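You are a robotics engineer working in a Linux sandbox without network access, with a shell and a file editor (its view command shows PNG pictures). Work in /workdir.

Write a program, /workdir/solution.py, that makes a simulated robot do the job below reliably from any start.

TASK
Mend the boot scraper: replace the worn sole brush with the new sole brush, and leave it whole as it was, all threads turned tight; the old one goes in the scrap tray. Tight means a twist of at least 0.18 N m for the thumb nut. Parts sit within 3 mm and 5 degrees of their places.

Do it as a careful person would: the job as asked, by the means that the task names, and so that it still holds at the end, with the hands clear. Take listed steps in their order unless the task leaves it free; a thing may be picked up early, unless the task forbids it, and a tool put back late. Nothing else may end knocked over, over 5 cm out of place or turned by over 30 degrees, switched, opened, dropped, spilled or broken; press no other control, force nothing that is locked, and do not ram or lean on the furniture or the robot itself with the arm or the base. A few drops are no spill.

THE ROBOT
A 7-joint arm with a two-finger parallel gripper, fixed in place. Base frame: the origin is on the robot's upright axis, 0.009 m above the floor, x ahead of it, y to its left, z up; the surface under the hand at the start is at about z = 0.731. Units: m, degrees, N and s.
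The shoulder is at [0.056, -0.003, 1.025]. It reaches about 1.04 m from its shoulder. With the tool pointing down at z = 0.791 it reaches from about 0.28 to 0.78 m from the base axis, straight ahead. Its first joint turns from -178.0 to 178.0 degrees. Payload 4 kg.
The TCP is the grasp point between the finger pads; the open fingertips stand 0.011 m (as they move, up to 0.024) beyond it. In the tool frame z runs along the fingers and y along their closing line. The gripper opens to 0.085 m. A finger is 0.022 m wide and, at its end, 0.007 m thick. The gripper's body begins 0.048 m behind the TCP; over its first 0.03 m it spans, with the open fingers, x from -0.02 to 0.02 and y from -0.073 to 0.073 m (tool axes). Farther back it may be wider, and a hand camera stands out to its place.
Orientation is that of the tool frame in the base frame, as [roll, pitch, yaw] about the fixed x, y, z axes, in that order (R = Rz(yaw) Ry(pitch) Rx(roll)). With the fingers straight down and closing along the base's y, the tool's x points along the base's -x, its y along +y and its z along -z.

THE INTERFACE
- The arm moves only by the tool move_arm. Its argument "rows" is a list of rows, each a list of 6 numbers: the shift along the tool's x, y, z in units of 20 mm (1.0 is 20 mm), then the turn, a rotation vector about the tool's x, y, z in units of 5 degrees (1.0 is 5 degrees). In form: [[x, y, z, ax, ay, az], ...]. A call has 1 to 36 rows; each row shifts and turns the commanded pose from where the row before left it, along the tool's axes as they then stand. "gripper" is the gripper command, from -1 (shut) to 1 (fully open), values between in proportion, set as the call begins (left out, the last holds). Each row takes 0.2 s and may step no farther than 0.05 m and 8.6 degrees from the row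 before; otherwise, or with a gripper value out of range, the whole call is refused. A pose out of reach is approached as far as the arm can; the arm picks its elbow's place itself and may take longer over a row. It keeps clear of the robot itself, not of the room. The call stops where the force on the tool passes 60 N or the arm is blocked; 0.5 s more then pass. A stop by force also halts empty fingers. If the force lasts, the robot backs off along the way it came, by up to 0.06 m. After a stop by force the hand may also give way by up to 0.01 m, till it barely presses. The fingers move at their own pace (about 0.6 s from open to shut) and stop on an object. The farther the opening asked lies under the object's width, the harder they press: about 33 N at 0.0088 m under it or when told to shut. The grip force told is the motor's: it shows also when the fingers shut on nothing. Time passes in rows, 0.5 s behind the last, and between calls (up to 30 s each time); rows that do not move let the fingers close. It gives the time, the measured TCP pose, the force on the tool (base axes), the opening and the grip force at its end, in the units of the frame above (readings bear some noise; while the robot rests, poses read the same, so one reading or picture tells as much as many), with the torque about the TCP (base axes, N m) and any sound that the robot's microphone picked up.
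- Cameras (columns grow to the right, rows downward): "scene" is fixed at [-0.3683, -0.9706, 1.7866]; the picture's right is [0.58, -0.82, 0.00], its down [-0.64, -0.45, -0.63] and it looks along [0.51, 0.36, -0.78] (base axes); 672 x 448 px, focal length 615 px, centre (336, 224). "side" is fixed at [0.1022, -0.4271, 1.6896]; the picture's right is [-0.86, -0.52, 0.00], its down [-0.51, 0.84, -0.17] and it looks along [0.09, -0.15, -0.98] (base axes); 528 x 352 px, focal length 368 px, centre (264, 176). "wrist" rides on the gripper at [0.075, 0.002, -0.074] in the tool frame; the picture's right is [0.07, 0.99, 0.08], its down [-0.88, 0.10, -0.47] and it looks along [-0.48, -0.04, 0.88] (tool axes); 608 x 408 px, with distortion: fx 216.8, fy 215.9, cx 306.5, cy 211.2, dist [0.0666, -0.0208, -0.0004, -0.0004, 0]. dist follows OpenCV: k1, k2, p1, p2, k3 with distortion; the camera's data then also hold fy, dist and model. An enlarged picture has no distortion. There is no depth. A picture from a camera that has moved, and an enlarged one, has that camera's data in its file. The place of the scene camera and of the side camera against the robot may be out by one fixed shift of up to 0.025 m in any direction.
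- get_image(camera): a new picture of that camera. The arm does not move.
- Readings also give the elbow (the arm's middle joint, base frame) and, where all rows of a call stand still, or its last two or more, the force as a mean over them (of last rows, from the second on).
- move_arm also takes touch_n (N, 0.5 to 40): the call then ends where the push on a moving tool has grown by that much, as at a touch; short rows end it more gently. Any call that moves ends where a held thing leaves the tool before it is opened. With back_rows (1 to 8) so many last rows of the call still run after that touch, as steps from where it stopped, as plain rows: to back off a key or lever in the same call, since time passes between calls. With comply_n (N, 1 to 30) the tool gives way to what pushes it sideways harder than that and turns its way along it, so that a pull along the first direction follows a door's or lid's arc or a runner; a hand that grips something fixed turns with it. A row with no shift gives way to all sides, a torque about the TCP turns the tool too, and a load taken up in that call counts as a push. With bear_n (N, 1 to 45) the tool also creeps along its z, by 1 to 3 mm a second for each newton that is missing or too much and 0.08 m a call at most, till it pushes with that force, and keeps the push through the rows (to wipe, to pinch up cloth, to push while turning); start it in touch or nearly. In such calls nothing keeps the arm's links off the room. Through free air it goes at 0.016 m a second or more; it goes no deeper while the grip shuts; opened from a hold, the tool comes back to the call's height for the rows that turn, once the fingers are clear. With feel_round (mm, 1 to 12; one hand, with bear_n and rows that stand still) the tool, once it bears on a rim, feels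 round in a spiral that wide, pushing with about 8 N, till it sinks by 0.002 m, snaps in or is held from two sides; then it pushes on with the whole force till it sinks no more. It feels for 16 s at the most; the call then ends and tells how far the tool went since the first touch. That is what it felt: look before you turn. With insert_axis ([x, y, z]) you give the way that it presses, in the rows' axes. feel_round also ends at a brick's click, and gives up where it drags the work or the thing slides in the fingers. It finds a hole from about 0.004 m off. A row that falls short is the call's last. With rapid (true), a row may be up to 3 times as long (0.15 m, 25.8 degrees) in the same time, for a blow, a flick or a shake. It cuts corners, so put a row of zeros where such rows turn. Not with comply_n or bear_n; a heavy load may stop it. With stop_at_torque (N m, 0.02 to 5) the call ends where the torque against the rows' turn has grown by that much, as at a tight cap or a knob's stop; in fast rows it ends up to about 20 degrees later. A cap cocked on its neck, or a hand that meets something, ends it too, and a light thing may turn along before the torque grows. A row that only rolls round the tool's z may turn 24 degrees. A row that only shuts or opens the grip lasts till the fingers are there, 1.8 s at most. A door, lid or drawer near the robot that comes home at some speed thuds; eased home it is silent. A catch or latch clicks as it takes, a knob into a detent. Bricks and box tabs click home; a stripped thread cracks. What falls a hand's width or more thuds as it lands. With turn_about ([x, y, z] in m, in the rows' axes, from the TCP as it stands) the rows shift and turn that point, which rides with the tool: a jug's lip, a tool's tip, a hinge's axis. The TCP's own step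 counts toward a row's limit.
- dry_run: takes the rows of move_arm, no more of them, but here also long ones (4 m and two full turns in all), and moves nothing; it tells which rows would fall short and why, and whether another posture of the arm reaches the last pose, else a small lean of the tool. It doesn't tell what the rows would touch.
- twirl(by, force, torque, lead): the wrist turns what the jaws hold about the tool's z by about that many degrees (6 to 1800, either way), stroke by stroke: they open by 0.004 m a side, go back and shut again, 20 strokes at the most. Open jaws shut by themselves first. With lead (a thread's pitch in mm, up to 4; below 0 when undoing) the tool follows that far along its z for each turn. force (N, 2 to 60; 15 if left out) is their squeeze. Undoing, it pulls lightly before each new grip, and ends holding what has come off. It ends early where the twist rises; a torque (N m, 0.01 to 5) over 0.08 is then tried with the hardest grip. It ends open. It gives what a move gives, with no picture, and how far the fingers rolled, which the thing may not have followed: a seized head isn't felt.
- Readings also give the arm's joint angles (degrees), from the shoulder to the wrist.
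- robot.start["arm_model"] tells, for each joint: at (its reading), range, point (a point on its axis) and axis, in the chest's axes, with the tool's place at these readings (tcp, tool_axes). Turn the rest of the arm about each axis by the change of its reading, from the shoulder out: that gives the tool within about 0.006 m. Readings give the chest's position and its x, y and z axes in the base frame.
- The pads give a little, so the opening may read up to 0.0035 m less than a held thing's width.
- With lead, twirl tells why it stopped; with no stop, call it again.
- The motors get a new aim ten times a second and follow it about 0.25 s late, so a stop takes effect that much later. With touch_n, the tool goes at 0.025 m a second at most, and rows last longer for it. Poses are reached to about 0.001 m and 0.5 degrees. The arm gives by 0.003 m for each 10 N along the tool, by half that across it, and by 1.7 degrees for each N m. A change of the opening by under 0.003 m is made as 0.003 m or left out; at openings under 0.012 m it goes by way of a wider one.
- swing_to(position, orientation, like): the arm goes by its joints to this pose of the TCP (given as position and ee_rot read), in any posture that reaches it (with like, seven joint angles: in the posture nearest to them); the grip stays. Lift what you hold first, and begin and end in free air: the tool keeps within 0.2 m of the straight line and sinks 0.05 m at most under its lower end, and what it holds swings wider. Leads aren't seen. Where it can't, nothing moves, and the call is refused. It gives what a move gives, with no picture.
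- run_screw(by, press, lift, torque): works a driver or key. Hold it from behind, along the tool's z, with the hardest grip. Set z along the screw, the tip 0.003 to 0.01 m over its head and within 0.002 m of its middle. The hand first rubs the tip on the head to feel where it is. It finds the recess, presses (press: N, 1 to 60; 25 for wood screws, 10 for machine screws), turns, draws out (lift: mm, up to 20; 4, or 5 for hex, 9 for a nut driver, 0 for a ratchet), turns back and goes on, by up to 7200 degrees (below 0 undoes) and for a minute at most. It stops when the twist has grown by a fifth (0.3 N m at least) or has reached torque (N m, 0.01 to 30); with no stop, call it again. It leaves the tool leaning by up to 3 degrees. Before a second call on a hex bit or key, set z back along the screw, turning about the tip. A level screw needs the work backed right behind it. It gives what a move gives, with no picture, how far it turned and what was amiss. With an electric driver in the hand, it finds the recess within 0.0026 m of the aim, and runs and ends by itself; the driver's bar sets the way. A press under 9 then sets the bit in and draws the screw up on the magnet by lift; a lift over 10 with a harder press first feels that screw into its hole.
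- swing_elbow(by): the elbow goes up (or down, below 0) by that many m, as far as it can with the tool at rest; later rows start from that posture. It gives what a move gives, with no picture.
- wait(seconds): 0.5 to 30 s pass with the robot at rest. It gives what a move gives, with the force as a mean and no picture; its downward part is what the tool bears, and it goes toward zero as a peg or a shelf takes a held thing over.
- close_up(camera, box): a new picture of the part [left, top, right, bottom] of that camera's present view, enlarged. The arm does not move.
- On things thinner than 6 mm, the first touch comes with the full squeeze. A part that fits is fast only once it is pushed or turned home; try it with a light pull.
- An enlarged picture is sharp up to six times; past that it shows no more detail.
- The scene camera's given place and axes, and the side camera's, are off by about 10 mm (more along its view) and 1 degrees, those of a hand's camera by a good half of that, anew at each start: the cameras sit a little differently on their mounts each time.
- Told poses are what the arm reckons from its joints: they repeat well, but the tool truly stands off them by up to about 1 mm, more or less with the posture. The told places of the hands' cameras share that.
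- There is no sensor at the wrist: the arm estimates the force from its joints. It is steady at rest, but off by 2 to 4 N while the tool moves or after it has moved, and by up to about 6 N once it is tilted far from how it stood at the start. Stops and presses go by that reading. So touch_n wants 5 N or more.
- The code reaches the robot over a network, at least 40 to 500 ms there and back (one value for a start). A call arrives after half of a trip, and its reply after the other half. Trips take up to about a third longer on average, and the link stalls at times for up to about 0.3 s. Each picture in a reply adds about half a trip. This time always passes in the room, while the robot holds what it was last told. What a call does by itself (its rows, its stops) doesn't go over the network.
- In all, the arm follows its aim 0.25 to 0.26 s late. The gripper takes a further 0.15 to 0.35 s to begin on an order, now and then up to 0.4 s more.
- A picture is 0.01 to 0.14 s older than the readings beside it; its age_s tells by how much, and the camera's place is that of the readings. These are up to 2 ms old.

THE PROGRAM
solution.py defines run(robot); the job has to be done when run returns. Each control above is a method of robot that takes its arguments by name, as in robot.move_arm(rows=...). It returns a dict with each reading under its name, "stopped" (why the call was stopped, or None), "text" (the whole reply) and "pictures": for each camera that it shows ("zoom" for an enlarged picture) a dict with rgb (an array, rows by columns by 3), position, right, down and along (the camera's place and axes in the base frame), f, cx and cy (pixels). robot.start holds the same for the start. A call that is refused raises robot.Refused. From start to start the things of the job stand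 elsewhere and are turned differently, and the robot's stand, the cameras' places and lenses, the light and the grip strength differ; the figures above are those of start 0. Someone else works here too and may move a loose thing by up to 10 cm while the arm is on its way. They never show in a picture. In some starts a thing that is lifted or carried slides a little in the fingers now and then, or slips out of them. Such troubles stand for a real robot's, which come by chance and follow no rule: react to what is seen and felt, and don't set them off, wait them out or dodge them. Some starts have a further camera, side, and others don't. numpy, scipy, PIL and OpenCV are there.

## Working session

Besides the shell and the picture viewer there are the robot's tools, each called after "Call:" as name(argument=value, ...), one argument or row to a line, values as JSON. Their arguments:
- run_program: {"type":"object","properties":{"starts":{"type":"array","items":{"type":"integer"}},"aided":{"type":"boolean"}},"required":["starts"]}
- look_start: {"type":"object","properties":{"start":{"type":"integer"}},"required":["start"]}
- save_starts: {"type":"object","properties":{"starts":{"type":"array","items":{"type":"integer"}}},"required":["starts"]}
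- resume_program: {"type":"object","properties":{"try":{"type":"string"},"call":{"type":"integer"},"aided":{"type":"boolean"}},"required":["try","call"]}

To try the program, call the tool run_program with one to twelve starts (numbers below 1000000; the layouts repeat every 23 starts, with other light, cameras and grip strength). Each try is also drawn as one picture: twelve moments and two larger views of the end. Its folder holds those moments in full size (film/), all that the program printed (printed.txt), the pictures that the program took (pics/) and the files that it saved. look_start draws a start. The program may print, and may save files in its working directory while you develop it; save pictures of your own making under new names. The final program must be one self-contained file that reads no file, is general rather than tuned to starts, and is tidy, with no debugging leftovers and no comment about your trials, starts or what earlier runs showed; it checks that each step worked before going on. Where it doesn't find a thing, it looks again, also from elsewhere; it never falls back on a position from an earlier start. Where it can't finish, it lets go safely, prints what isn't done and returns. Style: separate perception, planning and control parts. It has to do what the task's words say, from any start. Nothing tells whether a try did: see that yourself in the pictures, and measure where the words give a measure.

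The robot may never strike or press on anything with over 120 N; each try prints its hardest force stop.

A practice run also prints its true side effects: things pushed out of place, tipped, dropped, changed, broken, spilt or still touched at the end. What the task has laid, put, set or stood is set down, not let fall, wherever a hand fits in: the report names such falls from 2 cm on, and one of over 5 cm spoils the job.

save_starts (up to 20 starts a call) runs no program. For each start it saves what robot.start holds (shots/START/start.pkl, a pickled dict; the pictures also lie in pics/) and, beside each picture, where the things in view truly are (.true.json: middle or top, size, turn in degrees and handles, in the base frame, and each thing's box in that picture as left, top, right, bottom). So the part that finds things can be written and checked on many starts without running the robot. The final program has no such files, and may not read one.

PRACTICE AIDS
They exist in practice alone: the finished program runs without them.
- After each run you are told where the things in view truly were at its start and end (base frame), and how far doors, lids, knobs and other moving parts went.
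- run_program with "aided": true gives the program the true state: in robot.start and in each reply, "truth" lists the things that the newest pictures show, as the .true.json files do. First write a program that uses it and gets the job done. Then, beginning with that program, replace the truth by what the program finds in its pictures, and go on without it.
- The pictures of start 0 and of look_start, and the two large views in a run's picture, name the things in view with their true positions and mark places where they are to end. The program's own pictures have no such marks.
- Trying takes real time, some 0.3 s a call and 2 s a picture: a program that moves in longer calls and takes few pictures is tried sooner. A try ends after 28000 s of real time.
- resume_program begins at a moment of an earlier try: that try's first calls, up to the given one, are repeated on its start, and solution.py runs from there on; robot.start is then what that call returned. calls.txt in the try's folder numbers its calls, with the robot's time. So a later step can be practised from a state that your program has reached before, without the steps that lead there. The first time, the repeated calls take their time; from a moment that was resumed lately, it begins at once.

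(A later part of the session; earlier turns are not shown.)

```bash
cd /workdir && head -c 29000 src/e_job.py
```

```text
# ---------------------------------------------------------------------------
# The job: looking about
# ---------------------------------------------------------------------------

GOOD_MATCH = 0.5


class Scout:
    """Takes the hand camera to the things and keeps the bench up to date."""

    def __init__(self, arm, planner, bench):
        self.arm, self.planner, self.bench = arm, planner, bench
        self.tint = None

    def fly(self, target, **options):
        self.arm.travel(target, self.bench.table_z + TRAVEL_HEIGHT, **options)

    def plate_from_afar(self):
        """The scraper's rough pose from the fixed camera that shows it best."""
        found = []
        for camera in sorted(set(self.arm.robot.start["pictures"]) - {"wrist"}):
            view = View(self.arm.robot.get_image(camera=camera)["pictures"][camera])
            middle = view.onto_level(view.pose.at(UP), USUAL_TABLE_Z)
            found.append(find_by_colour(view, neutral_tint(view), plate_pattern, USUAL_SCALE, middle, 0.6))
            if found[-1][1] > GOOD_MATCH:
                break
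        return max(found, key=lambda entry: entry[1])[0]

    def search(self, name, pattern, guess):
        """Look for a thing from high above, from one side after another."""
        for swing, aside in ((0, 0.0), (30, 0.2), (-30, -0.2)):
            across = turn(self.planner.bearing(guess) * UP)[:, 1]
            self.fly(self.planner.overview(guess + aside * across, swing))
            view = self.arm.look()
            tint = neutral_tint(view) if self.tint is None else self.tint
            pose, score = find_by_colour(view, tint, pattern, self.bench.scale, guess, 0.45)
            dbg('search', name, pose, score)
            if score > GOOD_MATCH:
                self.tint = tint
                return self.planner.outward(pose)
        raise Failed(f"the {name} was not found")

    def survey(self):
        """Find all things, and measure the scraper and the seat of the hand camera."""
        arm, bench = self.arm, self.bench
        bench.plate = self.plate_from_afar()
        bench.plate = self.search("boot scraper", plate_pattern, bench.plate.p)
        bench.tray = self.search("scrap tray", tray_pattern, bench.plate.p)
        bench.new_brush = self.search("new brush", new_brush_pattern, bench.plate.p)
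        sightings, views = [], []
        for pose in self.planner.calibration_poses(bench.plate):
            self.fly(pose)
            views.append(arm.look())
            for end in (NEAR, FAR):
                guess = bench.on_stud(end, TIGHT_NUT_TOP)
                view = arm.zoom(guess, 0.042)
                top = view and find_nut_face(view, guess, bench.scale, 0.028, 0.02)
                if top is not None:
                    sightings.append((view, end, top))
        if min(sum(end == e for _, end, _ in sightings) for e in (NEAR, FAR)) < 3:
            raise Failed("the thumb nuts were not both seen")
        mount, tops, misses = calibrate_mount(sightings)
        dbg('calib', mount, tops[NEAR], tops[FAR], misses)
        if np.percentile(misses, 85) > 0.0012:
            raise Failed("the views of the thumb nuts do not agree")
        for view in views:
            view.mount = arm.mount = mount
        (x, y, _), middle = tops[FAR] - tops[NEAR], (tops[FAR] + tops[NEAR]) / 2
        scale = np.hypot(x, y) / (2 * STUD_X)
        table_z = min(top[2] for top in tops.values()) - scale * TIGHT_NUT_TOP
        fitted = fit_plate(views, Pose.level(*middle[:2], table_z, np.arctan2(y, x)), scale, 0.005, 0.02)
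        if fitted is None:
            raise Failed("the scraper's edges were not seen")
        bench.plate, bench.scale = fitted
        dbg('plate', bench.plate, bench.scale, 'nuts', middle, scale, table_z, np.degrees(np.arctan2(y, x)))
        bench.nut_tops = {end: bench.plate.local(top) for end, top in tops.items()}
        bench.tray = bench.tray.at_height(bench.table_z)
        bench.new_brush = bench.new_brush.at_height(bench.table_z)

    def look_past(self, brush):
        """A hand picture in which what a brush covers is marked as unseen."""
        view = self.arm.look()
        for block in self.bench.brush_blocks(brush) if brush else []:
            view.hide(block.points)
        return view

    def update_plate(self, view):
        """Place the scraper anew from a picture; gives how far it has moved."""
        bench = self.bench
        rough, score = find_by_colour(view, self.tint, plate_pattern, bench.scale, bench.plate.p, 0.15)
        if np.cos(rough.yaw - bench.plate.yaw) < 0:
            rough = rough * END_FOR_END
        moved = np.linalg.norm(rough.p - bench.plate.p) > 0.012 or abs(wrap(rough.yaw - bench.plate.yaw)) > 0.08
        fitted = None if moved and score > GOOD_MATCH else fit_plate([view], bench.plate, bench.scale)
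        fitted = fitted or fit_plate([view], rough, bench.scale)
        dbg('update_plate', rough, score, fitted and fitted[0])
        if fitted is None:
            raise Failed("the scraper is not where it was")
        shift, bench.plate = np.linalg.norm(fitted[0].p - bench.plate.p), fitted[0]
        return shift

    def check_plate(self):
        """Look at the whole scraper from above it."""
        for _ in range(3):
            plate = self.bench.plate
            axes = tool_axes(self.planner.bearing(plate.p), 20)
            self.fly(self.planner.gaze(plate.p, axes, 0.27, plate.p[2] + TRAVEL_HEIGHT))
            if self.update_plate(self.arm.look()) < 0.02:
                return
        raise Failed("the scraper does not stay in one place")

    def check_by_colour(self, name, pattern, pose):
        """Look at the tray or the new brush from above it; gives its rough pose."""
        for _ in range(4):
            self.fly(self.planner.gaze(pose.p, tool_axes(pose.yaw, 25), 0.28, pose.p[2] + 0.19))
            found, score = find_by_colour(self.arm.look(), self.tint, pattern, self.bench.scale, pose.p, 0.15)
            dbg('by colour', name, found, score)
            if score > GOOD_MATCH and np.linalg.norm(found.p - pose.p) < 0.03:
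                return self.planner.outward(found)
            pose = self.planner.outward(found) if score > GOOD_MATCH else self.search(name, pattern, pose.p)
        raise Failed(f"the {name} was not found")

    def check_tray(self):
        self.bench.tray = self.check_by_colour("scrap tray", tray_pattern, self.bench.tray)

    def bore(self, brush, end, span):
        """Where one of the new brush's bores is, or None."""
        guess = brush.at(self.bench.scale * np.array([end * STUD_X, 0, WOOD_THICK]))
        view = self.arm.zoom(guess, span + 0.012)
        return view and find_bore(view, guess, self.bench.scale, span)

    def check_new_brush(self):
        bench = self.bench
        bench.new_brush = self.check_by_colour("new brush", new_brush_pattern, bench.new_brush)
        near, far = (self.bore(bench.new_brush, end, 0.02) for end in (NEAR, FAR))
        dbg('bores', near, far)
        if near is None or far is None or abs(np.linalg.norm(far - near) - 2 * bench.scale * STUD_X) > 0.004:
            raise Failed("the new brush's bores were not seen")
        x, y, _ = far - near
        bench.new_brush = Pose.level(*(near + far)[:2] / 2, bench.table_z, np.arctan2(y, x))
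        dbg('new brush', bench.new_brush, np.linalg.norm(far - near) / (2 * STUD_X))

    def update_tray(self, view):
        """Place the tray anew from a picture; tells whether it has moved."""
        bench = self.bench
        found, score = find_by_colour(view, self.tint, tray_pattern, bench.scale, bench.tray.p, 0.15)
        dbg('tray', bench.tray, found, score)
        if score < GOOD_MATCH:
            raise Failed("the scrap tray is not where it was")
        before, bench.tray = bench.tray, self.planner.outward(found)
        return np.linalg.norm(found.p - before.p) > 0.01 or abs(np.sin(found.yaw - before.yaw)) > 0.06

    def fallen_brush(self, guess):
        """The pose of a brush that lies any way up, somewhere near a point."""
        arm, bench = self.arm, self.bench
        views = []
        for pose in self.planner.lookouts(np.array([*guess[:2], bench.table_z])):
            arm.travel(pose, pose.p[2])
            views.append(arm.look())
        dbg('fallen', guess, bench.plate, bench.tray, bench.new_brush, *bench.nut_tops.values())
        self.update_plate(views[0])
        raise SystemExit

    def nut_top(self, guess, span=0.012):
        """The top of a standing nut near a guess, as seen from where the hand is."""
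        view = self.arm.zoom(guess, span + 0.018)
        top = view and find_nut_face(view, guess, self.bench.scale, span, 0.005)
        dbg('nut top', guess, top)
        if top is None:
            raise Failed("the thumb nut is not where it should be")
        return view.onto_level(top, guess[2]) if abs(top[2] - guess[2]) < 0.0025 else top

    def held_nut(self):
        """The frame of the gripped nut within the tool's frame."""
        tool = self.arm.pose
        guess = tool.at([0, 0, NUT_GRIP_ABOVE])
        nut = self.arm.holding and find_held_nut(self.arm.zoom(guess, 0.026), tool, guess, self.bench.scale)
        if not nut:
            raise Failed("the thumb nut is not square in the fingers")
        dbg('held nut', tool.inverse * nut)
        return tool.inverse * nut

    def stud_tip(self, end):
        guess = self.bench.on_stud(end, STUD_TOP)
        view = self.arm.zoom(guess, 0.014)
        tip = view and find_stud_tip(view, guess, self.bench.scale)
        dbg('stud tip', guess, tip)
        if tip is None:
            raise Failed("the stud was not seen")
        return tip


# ---------------------------------------------------------------------------
# The job: its steps
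# ---------------------------------------------------------------------------

TIGHT_TORQUE = 0.3
TRIES = 6


class Job:
    def __init__(self, robot):
        self.planner = Planner(robot.start)
        self.arm = Arm(robot, self.planner)
        self.bench = Bench()
        self.scout = Scout(self.arm, self.planner, self.bench)
        self.troubles = (Failed, robot.Refused)
        self.drawn = np.zeros(3)
        self.loose_brush = None
        self.sighting = self.grip = None

    def steps(self):
        return [("find the things", self.scout.survey),
                ("bring the scraper within reach", self.draw_scraper_in),
                ("take off the near thumb nut", partial(self.remove_nut, NEAR)),
                ("take off the far thumb nut", partial(self.remove_nut, FAR)),
                ("lay the worn brush in the scrap tray", self.scrap_worn_brush),
                ("seat the new brush on the studs", self.seat_new_brush),
                ("screw the far thumb nut tight", partial(self.refit_nut, FAR)),
                ("screw the near thumb nut tight", partial(self.refit_nut, NEAR)),
                ("leave the scraper where it stood", self.put_scraper_back)]

    def attempt(self, name, step):
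        """Try a step until it works; tells whether it did."""
        for _ in range(TRIES):
            try:
                step()
                return True
            except self.troubles as trouble:
                print(f"Could not {name}: {trouble}.")
                self.let_go()
        return False

    def let_go(self):
        """Set down whatever is in the fingers, and draw the hand back."""
        arm = self.arm
        arm.settle()
        with suppress(*self.troubles):
            if arm.holding:
                arm.move(self.planner.drawn_in(arm.aim.at_height(self.bench.table_z), 0.001), step=0.003, touch_n=6)
        with suppress(*self.troubles):
            arm.release(arm.opening + 0.012 * arm.holding, 0.04)

    # The scraper

    def slide_scraper(self, shift):
        """Slide the scraper over the table, holding it by its sole brush."""
        arm, bench = self.arm, self.bench
        self.take_seated_brush(self.planner.transfer(bench, bench.seat, [bench.seat.shifted(shift)]))
        before = arm.pose.p
        arm.move(arm.aim.shifted(shift), step=0.005, touch_n=25)
        slid = (arm.pose.p - before) * (1 - UP)
        self.drawn, bench.plate = self.drawn + slid, bench.plate.shifted(slid)
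        arm.release(arm.opening + BRUSH_PLAY, RUN_IN)

    def draw_scraper_in(self):
        for _ in range(3):
            self.scout.check_plate()
            shift = self.planner.scraper_shift(self.bench)
            if not shift.any():
                return
            self.slide_scraper(shift)
        raise Failed("the far stud stays out of reach")

    def put_scraper_back(self):
        for _ in range(3):
            self.scout.check_plate()
            if np.linalg.norm(self.drawn) < 0.003:
                return
            self.slide_scraper(-self.drawn)
        raise Failed("the scraper did not slide back")

    # The thumb nuts

    def take_nut(self, tool):
        """Grip the nut that stands about under a pose; gives its top."""
        arm, scout = self.arm, self.scout
        guess = tool.p - NUT_GRIP_ABOVE * UP
        scout.fly(Pose(guess + NUT_LOOK_ABOVE * UP, tool.R), gripper=grip_command(NUT_OPENING))
        top = scout.nut_top(guess)
        arm.go(Pose(top + 0.03 * UP, tool.R), step=0.01)
        arm.creep(Pose(top + NUT_GRIP_ABOVE * UP, tool.R))
        if np.linalg.norm(scout.nut_top(top, 0.005) - top) > 0.003:
            raise Failed("the thumb nut is not between the fingers")
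        arm.grip(2 * self.bench.scale * NUT_RADIUS)
        return top

    def remove_nut(self, end):
        arm, bench = self.arm, self.bench
        self.draw_scraper_in()
        top = bench.plate.at(bench.nut_tops[end])
        self.take_nut(Pose(top + NUT_GRIP_ABOVE * UP, tool_axes(bench.plate.yaw)))
        for _ in range(8):
            stopped, _ = arm.twirl(-720, 1.0)
            if stopped and arm.holding:
                return self.park_nut(end)
        raise Failed("the thumb nut did not come off")

    def park_nut(self, end):
        """Stand the nut in hand on a corner of the plate."""
        arm, bench = self.arm, self.bench
        goal = self.planner.parking_grip(bench, end)
        arm.rise(bench.on_stud(end, STUD_TOP + NUT_HEIGHT)[2] + NUT_GRIP_ABOVE + 0.006, step=0.003, touch_n=8)
        arm.go(Pose(arm.aim.p, goal.R))
        arm.go(goal.at_height(arm.aim.p[2]), step=0.015)
        self.scout.held_nut()
        height = arm.touch_down(goal)
        dbg('parked', height)
        arm.release(NUT_OPENING, 0.04)
        bench.nut_tops[end] = bench.plate.local(self.scout.nut_top(goal.p - NUT_GRIP_ABOVE * UP))

    def start_nut(self, end, in_hand):
        """Set the held nut on its stud and turn it; tells whether the thread took it."""
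        arm, bench = self.arm, self.bench
        tip = bench.on_stud(end, STUD_TOP)
        axes = tool_axes(self.planner.bearing(tip) + np.radians(150))
        lookout = Pose(tip + (bench.scale * NUT_HEIGHT + NUT_GRIP_ABOVE + 0.025) * UP - 0.012 * axes[:, 0], axes)
        arm.rise(lookout.p[2], step=0.01)
        arm.go(Pose(lookout.p, arm.aim.R), step=0.015)
        arm.go(lookout)
        tip = self.scout.stud_tip(end)
        goal = Pose.level(*tip + bench.scale * NUT_HEIGHT * UP, lookout.yaw) * in_hand.inverse
        arm.go(goal.shifted(0.006 * UP), step=0.006)
        self.scout.held_nut()
        height = arm.touch_down(goal)
        dbg('on stud', height, arm.pose.p - goal.p)
        self.scout.held_nut()
        arm.press_and_turn(0, 5)
        before = arm.pose.p[2]
        arm.press_and_turn(300, 5)
        dbg('sank', before - arm.pose.p[2])
        before = arm.pose
        held = arm.move(before.shifted(0.005 * UP), step=0.0005, touch_n=9)
        dbg('pulled', arm.pose.p[2] - before.p[2], held)
        return held and arm.pose.p[2] < before.p[2] + 0.002

    def refit_nut(self, end):
        arm, bench = self.arm, self.bench
        self.draw_scraper_in()
        top = self.take_nut(self.planner.nut_grip(bench, [bench.plate.at(bench.nut_tops[end])]))
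        in_hand = arm.pose.inverse * Pose.level(*self.scout.nut_top(top, 0.005), arm.pose.yaw)
        dbg('in hand', in_hand)
        self.scout.held_nut()
        if not any(self.start_nut(end, in_hand) for _ in range(3)):
            self.park_nut(end)
            raise Failed("the thread did not take the thumb nut")
        arm.press_and_turn(0, 2)
        for _ in range(6):
            stopped, _ = arm.twirl(1800, TIGHT_TORQUE)
            if stopped:
                break
        arm.twirl(90, TIGHT_TORQUE)
        arm.release(NUT_OPENING, 0.04)
        bench.nut_tops[end] = bench.plate.local(self.scout.nut_top(bench.on_stud(end, TIGHT_NUT_TOP)))

    # The brushes

    def reach_round_brush(self, way):
        arm, bench = self.arm, self.bench
        tool = way.start * way.grip
        dbg('way', way.start, way.goal, way.grip, way.width, way.cost)
        height = max(bench.table_z + TRAVEL_HEIGHT, bench.brush_points(way.start)[:, 2].max() + 0.05)
        arm.travel(self.planner.drawn_in(tool.backed(RUN_IN), 0.002), height,
                   gripper=grip_command(way.width + BRUSH_PLAY))
        arm.creep(tool)

    def grip_brush(self, way):
        self.sighting = (self.arm.look(), way.start) if quarter_rolls(way.start) == 0 else None
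        self.arm.grip(way.width)
        self.grip = way.grip

    def take_seated_brush(self, way):
        self.reach_round_brush(way)
        self.scout.stud_tip(NEAR)
        self.grip_brush(way)

    def held_brush(self):
        """The pose of the brush in hand; where its bristles show, a slide is allowed for."""
        if self.sighting:
            brush = follow_bristles(*self.sighting, self.arm.look(), self.bench.scale)
            dbg('held brush', brush, brush and brush.inverse * self.arm.pose * self.grip.inverse)
            if brush is None:
                raise Failed("the brush is not square in the fingers")
            self.grip = brush.inverse * self.arm.pose
        return self.arm.pose * self.grip.inverse

    def move_brush(self, brush, **options):
        try:
            self.arm.go(self.planner.drawn_in(brush * self.grip, 0.004), **options)
        finally:
            self.loose_brush = (self.arm.pose * self.grip.inverse).p

    def carry(self, goal):
        """Take the held brush over whatever is in its way, to above a pose."""
        bench, brush = self.bench, self.arm.pose * self.grip.inverse
        height = self.planner.carry_height(bench, brush, goal)
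        for _ in range(3):
            lifted = bench.resting(brush, height)
            if lifted.p[2] < brush.p[2] + 0.004:
                break
            self.move_brush(lifted, step=0.005, touch_n=12)
            brush = self.held_brush()
        self.move_brush(bench.resting(goal, height), step=0.02)

    def shift_brush(self, way):
        """Put a brush where it is better to take, and tip it toward upright there."""
        arm = self.arm
        self.reach_round_brush(way)
        self.grip_brush(way)
        self.carry(way.goal)
        self.held_brush()
        arm.touch_down(way.goal * self.grip)
        arm.release(way.width + 0.012, RUN_IN)

    def take_loose_brush(self, brush, goal, spare_places):
        """Grip a brush so that it can be laid on a goal; gives False if it had to be shifted first."""
        way = self.planner.transfer(self.bench, brush, [goal])
        if quarter_rolls(brush) or way.cost > BLOCKED:
            self.shift_brush(self.planner.transfer(self.bench, brush, spare_places, askew=True))
            return False
        self.reach_round_brush(way)
        if self.loose_brush is None and self.scout.bore(way.start, NEAR, 0.003) is None:
            raise Failed("the new brush has been moved")
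        self.grip_brush(way)
        return True

    def take_fallen_brush(self, goal, spare_places):
        for _ in range(4):
            brush = self.scout.fallen_brush(self.loose_brush)
            self.loose_brush = brush.p
            if self.take_loose_brush(brush, goal, spare_places):
                return
        raise Failed("the brush does not come to lie so that it can be taken")

    def scrap_worn_brush(self):
        arm, bench, scout = self.arm, self.bench, self.scout
        if self.loose_brush is None:
            scout.check_tray()
            scout.check_plate()
            self.take_seated_brush(self.planner.transfer(bench, bench.seat, [bench.tray_floor]))
        else:
            self.take_fallen_brush(bench.tray_floor, [bench.tray_floor])
        for _ in range(3):
            self.carry(bench.tray_floor)
            self.held_brush()
            self.move_brush(bench.tray_floor.shifted(0.035 * UP), step=0.015)
            if not scout.update_tray(scout.look_past(self.held_brush())):
                break
        height = arm.touch_down(bench.tray_floor * self.grip)
        dbg('in tray', height)
        brush = self.held_brush()
        arm.release(arm.opening + 0.01, 0.1)
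        scout.update_tray(scout.look_past(brush))
        if height > 0.004 or not bench.is_in_tray(brush):
            raise Failed("the worn brush does not lie in the tray")
        self.loose_brush = None

    def lower_onto_studs(self):
        """Bring the held brush down over the studs; tells whether it is seated."""
        arm, bench, scout = self.arm, self.bench, self.scout
        self.carry(bench.seat)
        if scout.update_plate(scout.look_past(self.held_brush())) > 0.005:
            return False
        for above in (0.015, 0.004):
            self.move_brush(bench.seat.at_height(bench.on_stud(NEAR, STUD_TOP)[2] + above), step=above)
            self.held_brush()
        self.move_brush(bench.seat.at_height(bench.on_stud(NEAR, STUD_TOP)[2] + 0.002))
        height = arm.touch_down(bench.seat * self.grip)
        dbg('seated', height)
        return bench.is_seated(self.held_brush())

    def seat_new_brush(self):
        arm, bench, scout = self.arm, self.bench, self.scout
        if self.loose_brush is None:
            scout.check_plate()
            scout.check_new_brush()
            self.take_loose_brush(bench.new_brush, bench.seat, self.planner.spare_places(bench))
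        if not arm.holding:
            self.take_fallen_brush(bench.seat, self.planner.spare_places(bench))
        if not any(self.lower_onto_studs() for _ in range(4)):
            raise Failed("the new brush did not go onto the studs")
        arm.set_opening(arm.opening + BRUSH_PLAY)
        if not bench.is_seated(self.held_brush()):
            raise Failed("the new brush does not stay seated")
        arm.release(arm.opening, RUN_IN)
        self.loose_brush = None


def run(robot):
    job = Job(robot)
    steps = job.steps()
    for number, (name, step) in enumerate(steps):
        if not job.attempt(name, step):
            print("Not done: " + "; ".join(name for name, _ in steps[number:]) + ".")
            return
    print("The boot scraper is mended.")
```

```bash
cd /workdir && cat src/z_dev.py off.py data.py tr.sh mont.py && ls runs && ls runs/016_start10 runs/016_start10/pics | head -80
```

```text
# ---- development wrapper ----
import pickle as _pk, time as _time, traceback as _tb, sys as _sys
_run = run
class _Proxy:
    def __init__(s, robot):
        s._r = robot; s.start = robot.start; s.Refused = robot.Refused; s._log = [('start', {}, robot.start, '')]; s._t0=_time.time(); s._seen=[]; s._f=open('trace.txt','w')
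    def __getattr__(s, name):
        f = getattr(s._r, name)
        def g(**kw):
            where = '/'.join(fr.name for fr in _tb.extract_stack()[:-1] if fr.filename.endswith('solution.py') and fr.name not in ('run','move','go','<listcomp>','attempt','carry_out','view'))
            r = f(**kw); s._log.append((name, kw, r, where))
            k = {a: (len(b) if a == 'rows' else round(b,3) if isinstance(b,float) else b) for a, b in kw.items()}
            t = '%d w%.0f %s %s %s' % (len(s._log) - 1, _time.time()-s._t0, where, name, k)
            if 'position' in r: t += ' t%s %s %s F%s M%s w%s g%s j%s %s' % (r['time_s'], r['position'], r['ee_rot'], r.get('mean force',r['ft_force']), r['moment'], r['grip_width'], r['grasp_force'], [round(x) for x in r['joint angles']], (r['stopped'] or '')[:70])
            ex=[l for l in r['text'].split('\n') if l.split(':')[0] not in ('time_s','position','ee_rot','ft_force','moment','grip_width','grasp_force','joint angles','elbow','chest position','chest axes','mean force','taken') and not l.startswith(('joints allow','stopped')) and 'times; it has' not in l]
            if ex: t+=' EXTRA '+str(ex)
            s._f.write(t + '\n')
            tr = r.get('truth') or []
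            if isinstance(tr, dict): tr = tr['things']
            for x in (tr if r.get('pictures') else []):
                if x['name'] in ('thumb nut','boot scraper','worn sole brush','new sole brush','scrap tray') and ('centre' in x) != (x['name']=='scrap tray'):
                    d = '%s %s y%s t%s %s' % (x['name'], x.get('centre', x.get('top')), x['yaw'], x.get('tilt'), x.get('foot_top_z'))
                    if d not in s._seen[-8:]: s._seen.append(d); s._f.write('   TRUE ' + d + '\n')
            s._f.flush()
            return r
        return g
class _Tee:
    def __init__(s,f): s.f=f; s.o=_sys.stdout
    def write(s,t): s.f.write(t); s.o.write(t)
    def flush(s): s.o.flush()
def _fmt(x):
    return 'P%s r%s' % (np.round(x.p,4).tolist(), np.round(Rotation.from_matrix(x.R).as_euler('xyz',degrees=True),2).tolist()) if isinstance(x,Pose) else x
def dbg(*a):
    a=[_fmt(x) for x in a]
    _P._f.write('## '+' '.join(str(np.round(x,4).tolist()) if isinstance(x,(np.ndarray,float)) else str(x) for x in a)+'\n')
def run(robot):
    global _P
    _P = _Proxy(robot); _sys.stdout=_Tee(_P._f)
    try:
        _run(_P)
    except SystemExit:
        print('dev exit')
    finally:
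        _sys.stdout=_sys.stdout.o
        for n, kw, r, w in _P._log:
            for p in (r.get('pictures') or {}).values():
                p['rgb'] = cv2.imencode('.png', np.asarray(p['rgb']))[1]
        _pk.dump(_P._log, open('log.pkl', 'wb')); print('wall %.0f s, %d calls' % (_time.time()-_P._t0, len(_P._log)))
# offline helpers on dev logs
from t0 import *; import data,re,mont,glob
class Run:
    def __init__(s,d):
        s.d=d=d if d.startswith('runs') else 'runs/'+d; s.L=data.log(d); t=open(d+'/trace.txt').read()
        m=re.findall(r'## calib P(\[.*?\]) r(\[.*?\])',t)[-1]; s.mount=Pose(np.array(eval(m[0])),Rotation.from_euler('xyz',eval(m[1]),degrees=True).as_matrix())
        m=re.findall(r'## plate P(\[.*?\]) r(\[.*?\]) ([0-9.]+)',t)[-1]; s.scale=float(m[2]); s.plate=Pose.level(*eval(m[0]),np.radians(eval(m[1])[2]))
    def reading(s,i):
        while 'position' not in s.L[i][2]: i-=1
        return s.L[i][2]
    def tool(s,i): return read_pose(s.reading(i))
    def view(s,i):
        v=View(data.pic(s.L[i]),s.mount)
        for part in finger_parts(s.reading(i)['grip_width']) if s.L[i][0]=='get_image' else []: v.hide(s.tool(i).at(part))
        return v
    def find(s,key): return [i for i,e in enumerate(s.L) if re.search(key,e[3]) and e[2].get('pictures')]
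def draw(v,pts=(),txt='',gamma=1.0):
    im=(255*(v.rgb[...,::-1]/255.)**gamma).astype(np.uint8).copy()
    e=cv2.Canny((v.clear*255).astype(np.uint8),50,100); im[e>0]=(255,0,255)
    for k,P in enumerate(pts):
        for q in v.project(P): cv2.circle(im,(int(q[0]*16),int(q[1]*16)),14,[(0,255,255),(0,0,255),(255,255,0)][k%3],-1,cv2.LINE_AA,4)
    cv2.putText(im,txt,(4,16),0,0.55,(0,255,255),1); return im
import pickle, json, glob, numpy as np
def starts(): return sorted(int(p.split('/')[-1]) for p in glob.glob('shots/*'))
def load(s):
    st=pickle.load(open(f'shots/{s}/start.pkl','rb'))
    T=sum((json.load(open(f))['things'] for f in sorted(glob.glob(f'shots/{s}/pics/*.true.json'))),[])
    return st,T
def get(T,n): return [t for t in T if t['name']==n and 'centre' in t]
import cv2
def log(d):
    L=pickle.load(open(d+'/log.pkl','rb'))
    for n,kw,r,w in L:
        for p in (r.get('pictures') or {}).values():
            if p['rgb'].ndim<3: p['rgb']=cv2.imdecode(p['rgb'],1)
    return L
def pic(e): return list(e[2]['pictures'].values())[0]
def truth(e,n):
    t=e[2].get('truth') or []
    if isinstance(t,dict): t=t['things']
    return get(t,n)
def bench(s):
    import t0
    st,T=load(s); pl=t0.Planner(st); b=t0.Bench()
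    T=T+[dict(t,centre=t["top"],foot_top_z=[t["top"][2]-.004]) for t in T if "top" in t]
    def P(n):
        t=get(T,n)[0]; return pl.outward(t0.Pose.level(*t['centre'][:2],t['foot_top_z'][0],np.radians(t['yaw']+90)))
    b.plate=P('boot scraper'); b.tray=P('scrap tray'); b.new_brush=P('new sole brush'); b.scale=get(T,'boot scraper')[0]['size'][1]/.26
    return st,T,pl,b
#!/bin/bash
# compact trace view: tr.sh run [from] [to]
awk -v a=${2:-0} -v b=${3:-99999} '/^[0-9]+ w/{n=$1} n>=a&&n<=b' runs/$1/trace.txt | sed -e "s/ w[0-9]* / /" -e "s/'//g" -e 's/, /,/g' -e 's/: /:/g' -e 's/stopped in row \([0-9]*\):the force on the tool changed.*/TOUCH\1/' -e 's/EXTRA \[\(scene\|side\|wrist\|zoom\|picture\).*//' -e 's/^\([0-9]*\) [a-z_]*\//\1 /' -e 's/ move_arm//' -e 's/ \(get_image\|close_up\).*//' | { if [ -z "$J" ]; then sed -e 's/ j\[[^]]*\]//' -e 's/ M\[[^]]*\]//'; else cat; fi; } | cut -c1-${W:-210}
import sys, cv2, numpy as np
def mont(ims, cols, out, w=None):
    H=max(i.shape[0] for i in ims); W=max(i.shape[1] for i in ims)
    rows=(len(ims)+cols-1)//cols
    M=np.zeros((rows*H,cols*W,3),np.uint8)
    for k,i in enumerate(ims):
        M[k//cols*H:k//cols*H+i.shape[0],k%cols*W:k%cols*W+i.shape[1]]=i
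    if w: M=cv2.resize(M,(w,int(M.shape[0]*w/M.shape[1])),interpolation=cv2.INTER_AREA)
    cv2.imwrite(out,M)
if __name__=='__main__':
    out=sys.argv[1]; cols=int(sys.argv[2]); ims=[]
    for f in sys.argv[3:]:
        i=cv2.imread(f); cv2.putText(i,f[-32:],(4,14),0,0.5,(0,255,255),1); ims.append(i)
    mont(ims,cols,out)
003_start0
004_start0
005_start0
006_start0
008_start0
008_start10
008_start12
008_start17
008_start2
008_start20
008_start21
008_start5
008_start6
008_start7
008_start8
008_start9
009_start0
009_start10
009_start3
009_start7
010_start0
010_start1
010_start10
010_start11
010_start19
010_start3
010_start4
010_start7
011_start4
012_start4
013_start4
014_start4
015_start4
016_start0
016_start1
016_start10
016_start11
016_start12
016_start14
016_start18
016_start19
016_start2
016_start5
016_start6
016_start8
runs/016_start10:
calls.txt
film
film.png
log.pkl
pics
printed.txt
solution.py
trace.txt

runs/016_start10/pics:
000_scene.json
000_scene.png
000_side.json
000_side.png
000_wrist.json
000_wrist.png
001_scene.json
001_scene.png
004_wrist.json
004_wrist.png
006_wrist.json
006_wrist.png
008_wrist.json
008_wrist.png
010_wrist.json
010_wrist.png
011_zoom.json
011_zoom.png
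012_zoom.json
012_zoom.png
015_wrist.json
015_wrist.png
016_zoom.json
016_zoom.png
017_zoom.json
017_zoom.png
019_wrist.json
019_wrist.png
020_zoom.json
020_zoom.png
021_zoom.json
021_zoom.png
024_wrist.json
024_wrist.png
025_zoom.json
025_zoom.png
026_zoom.json
026_zoom.png
028_wrist.json
028_wrist.png
029_zoom.json
029_zoom.png
030_zoom.json
030_zoom.png
033_wrist.json
033_wrist.png
034_zoom.json
034_zoom.png
035_zoom.json
035_zoom.png
037_wrist.json
037_wrist.png
040_wrist.json
040_wrist.png
044_zoom.json
044_zoom.png
047_zoom.json
047_zoom.png
061_zoom.json
061_zoom.png
066_zoom.json
066_zoom.png
070_wrist.json
070_wrist.png
073_zoom.json
073_zoom.png
076_zoom.json
076_zoom.png
087_zoom.json
```

View /workdir/start0/pics/000_scene.png

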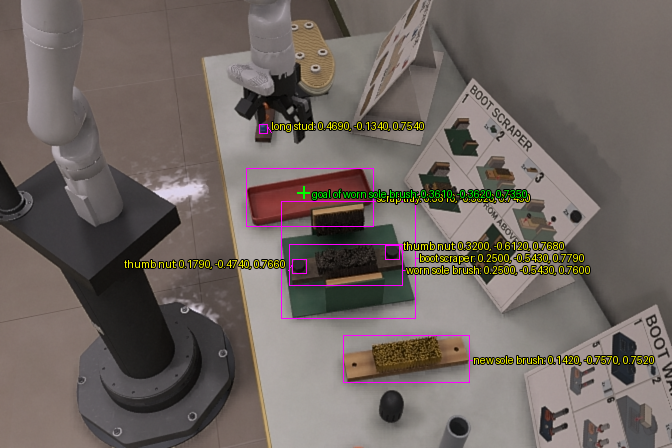

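```bash
cd /workdir && for s in 0 1 2 5 6 8 10 11 12 14 18 19; do echo "== $s"; cut -c1-150 runs/016_start$s/printed.txt | head -8; done
```

```text
== 0
Could not screw the far thumb nut tight: the arm did not get to its pose (out of reach).
Could not screw the far thumb nut tight: the thumb nut is not where it should be.
Could not screw the far thumb nut tight: the thumb nut is not where it should be.
Could not screw the far thumb nut tight: the thumb nut is not where it should be.
Could not screw the far thumb nut tight: the thumb nut is not where it should be.
Could not screw the far thumb nut tight: the thumb nut is not where it should be.
Not done: screw the far thumb nut tight; screw the near thumb nut tight; leave the scraper where it stood.
wall 688 s, 210 calls
== 1
Could not screw the far thumb nut tight: the arm did not get to its pose (out of reach).
Could not screw the far thumb nut tight: the thumb nut is not where it should be.
Could not screw the far thumb nut tight: the thumb nut is not where it should be.
Could not screw the far thumb nut tight: the thumb nut is not where it should be.
Could not screw the far thumb nut tight: the thumb nut is not where it should be.
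Could not screw the far thumb nut tight: the thumb nut is not where it should be.
Not done: screw the far thumb nut tight; screw the near thumb nut tight; leave the scraper where it stood.
wall 686 s, 209 calls
== 2
Could not take off the near thumb nut: the thumb nut is not square in the fingers.
Could not take off the near thumb nut: the thumb nut is not where it should be.
Could not take off the near thumb nut: the thumb nut is not where it should be.
Could not take off the near thumb nut: the thumb nut is not where it should be.
Could not take off the near thumb nut: the thumb nut is not where it should be.
Could not take off the near thumb nut: the thumb nut is not where it should be.
Not done: take off the near thumb nut; take off the far thumb nut; lay the worn brush in the scrap tray; seat the new brush on the studs; screw the fa
wall 322 s, 101 calls
== 5
Could not lay the worn brush in the scrap tray: the scrap tray is not where it was.
dev exit
wall 492 s, 112 calls
== 6
Could not lay the worn brush in the scrap tray: the scrap tray is not where it was.
dev exit
wall 542 s, 110 calls
== 8
Could not screw the far thumb nut tight: the arm did not get to its pose (out of reach).
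Could not screw the far thumb nut tight: the thumb nut is not where it should be.
Could not screw the far thumb nut tight: the thumb nut is not where it should be.
Could not screw the far thumb nut tight: the thumb nut is not where it should be.
Could not screw the far thumb nut tight: the thumb nut is not where it should be.
Could not screw the far thumb nut tight: the thumb nut is not where it should be.
Not done: screw the far thumb nut tight; screw the near thumb nut tight; leave the scraper where it stood.
wall 633 s, 208 calls
== 10
dev exit
wall 472 s, 133 calls
== 11
Could not screw the far thumb nut tight: the arm did not get to its pose (out of reach).
Could not screw the far thumb nut tight: the thumb nut is not where it should be.
Could not screw the far thumb nut tight: the thumb nut is not where it should be.
Could not screw the far thumb nut tight: the thumb nut is not where it should be.
Could not screw the far thumb nut tight: the thumb nut is not where it should be.
Could not screw the far thumb nut tight: the thumb nut is not where it should be.
Not done: screw the far thumb nut tight; screw the near thumb nut tight; leave the scraper where it stood.
wall 680 s, 220 calls
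== 12
Could not bring the scraper within reach: the stud was not seen.
Could not bring the scraper within reach: the stud was not seen.
Could not bring the scraper within reach: the stud was not seen.
Could not bring the scraper within reach: the stud was not seen.
Could not bring the scraper within reach: the stud was not seen.
Could not bring the scraper within reach: the stud was not seen.
Not done: bring the scraper within reach; take off the near thumb nut; take off the far thumb nut; lay the worn brush in the scrap tray; seat the new 
wall 88 s, 91 calls
== 14
Could not find the things: the arm did not get to its pose (out of reach).
Could not find the things: the arm did not get to its pose (out of reach).
Could not find the things: the arm did not get to its pose (out of reach).
Could not find the things: the arm did not get to its pose (out of reach).
Could not find the things: the arm did not get to its pose (out of reach).
Could not find the things: the arm did not get to its pose (out of reach).
Not done: find the things; bring the scraper within reach; take off the near thumb nut; take off the far thumb nut; lay the worn brush in the scrap tr
wall 25 s, 33 calls
== 18
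Could not bring the scraper within reach: the stud was not seen.
Could not bring the scraper within reach: the stud was not seen.
Could not bring the scraper within reach: the stud was not seen.
Could not bring the scraper within reach: the stud was not seen.
Could not bring the scraper within reach: the stud was not seen.
Could not bring the scraper within reach: the stud was not seen.
Not done: bring the scraper within reach; take off the near thumb nut; take off the far thumb nut; lay the worn brush in the scrap tray; seat the new 
wall 82 s, 91 calls
== 19
Could not take off the far thumb nut: the thumb nut is not square in the fingers.
Could not take off the far thumb nut: the thumb nut is not where it should be.
Could not take off the far thumb nut: the thumb nut is not where it should be.
Could not take off the far thumb nut: the thumb nut is not where it should be.
Could not take off the far thumb nut: the thumb nut is not where it should be.
Could not take off the far thumb nut: the thumb nut is not where it should be.
Not done: take off the far thumb nut; lay the worn brush in the scrap tray; seat the new brush on the studs; screw the far thumb nut tight; screw the 
wall 657 s, 124 calls
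```

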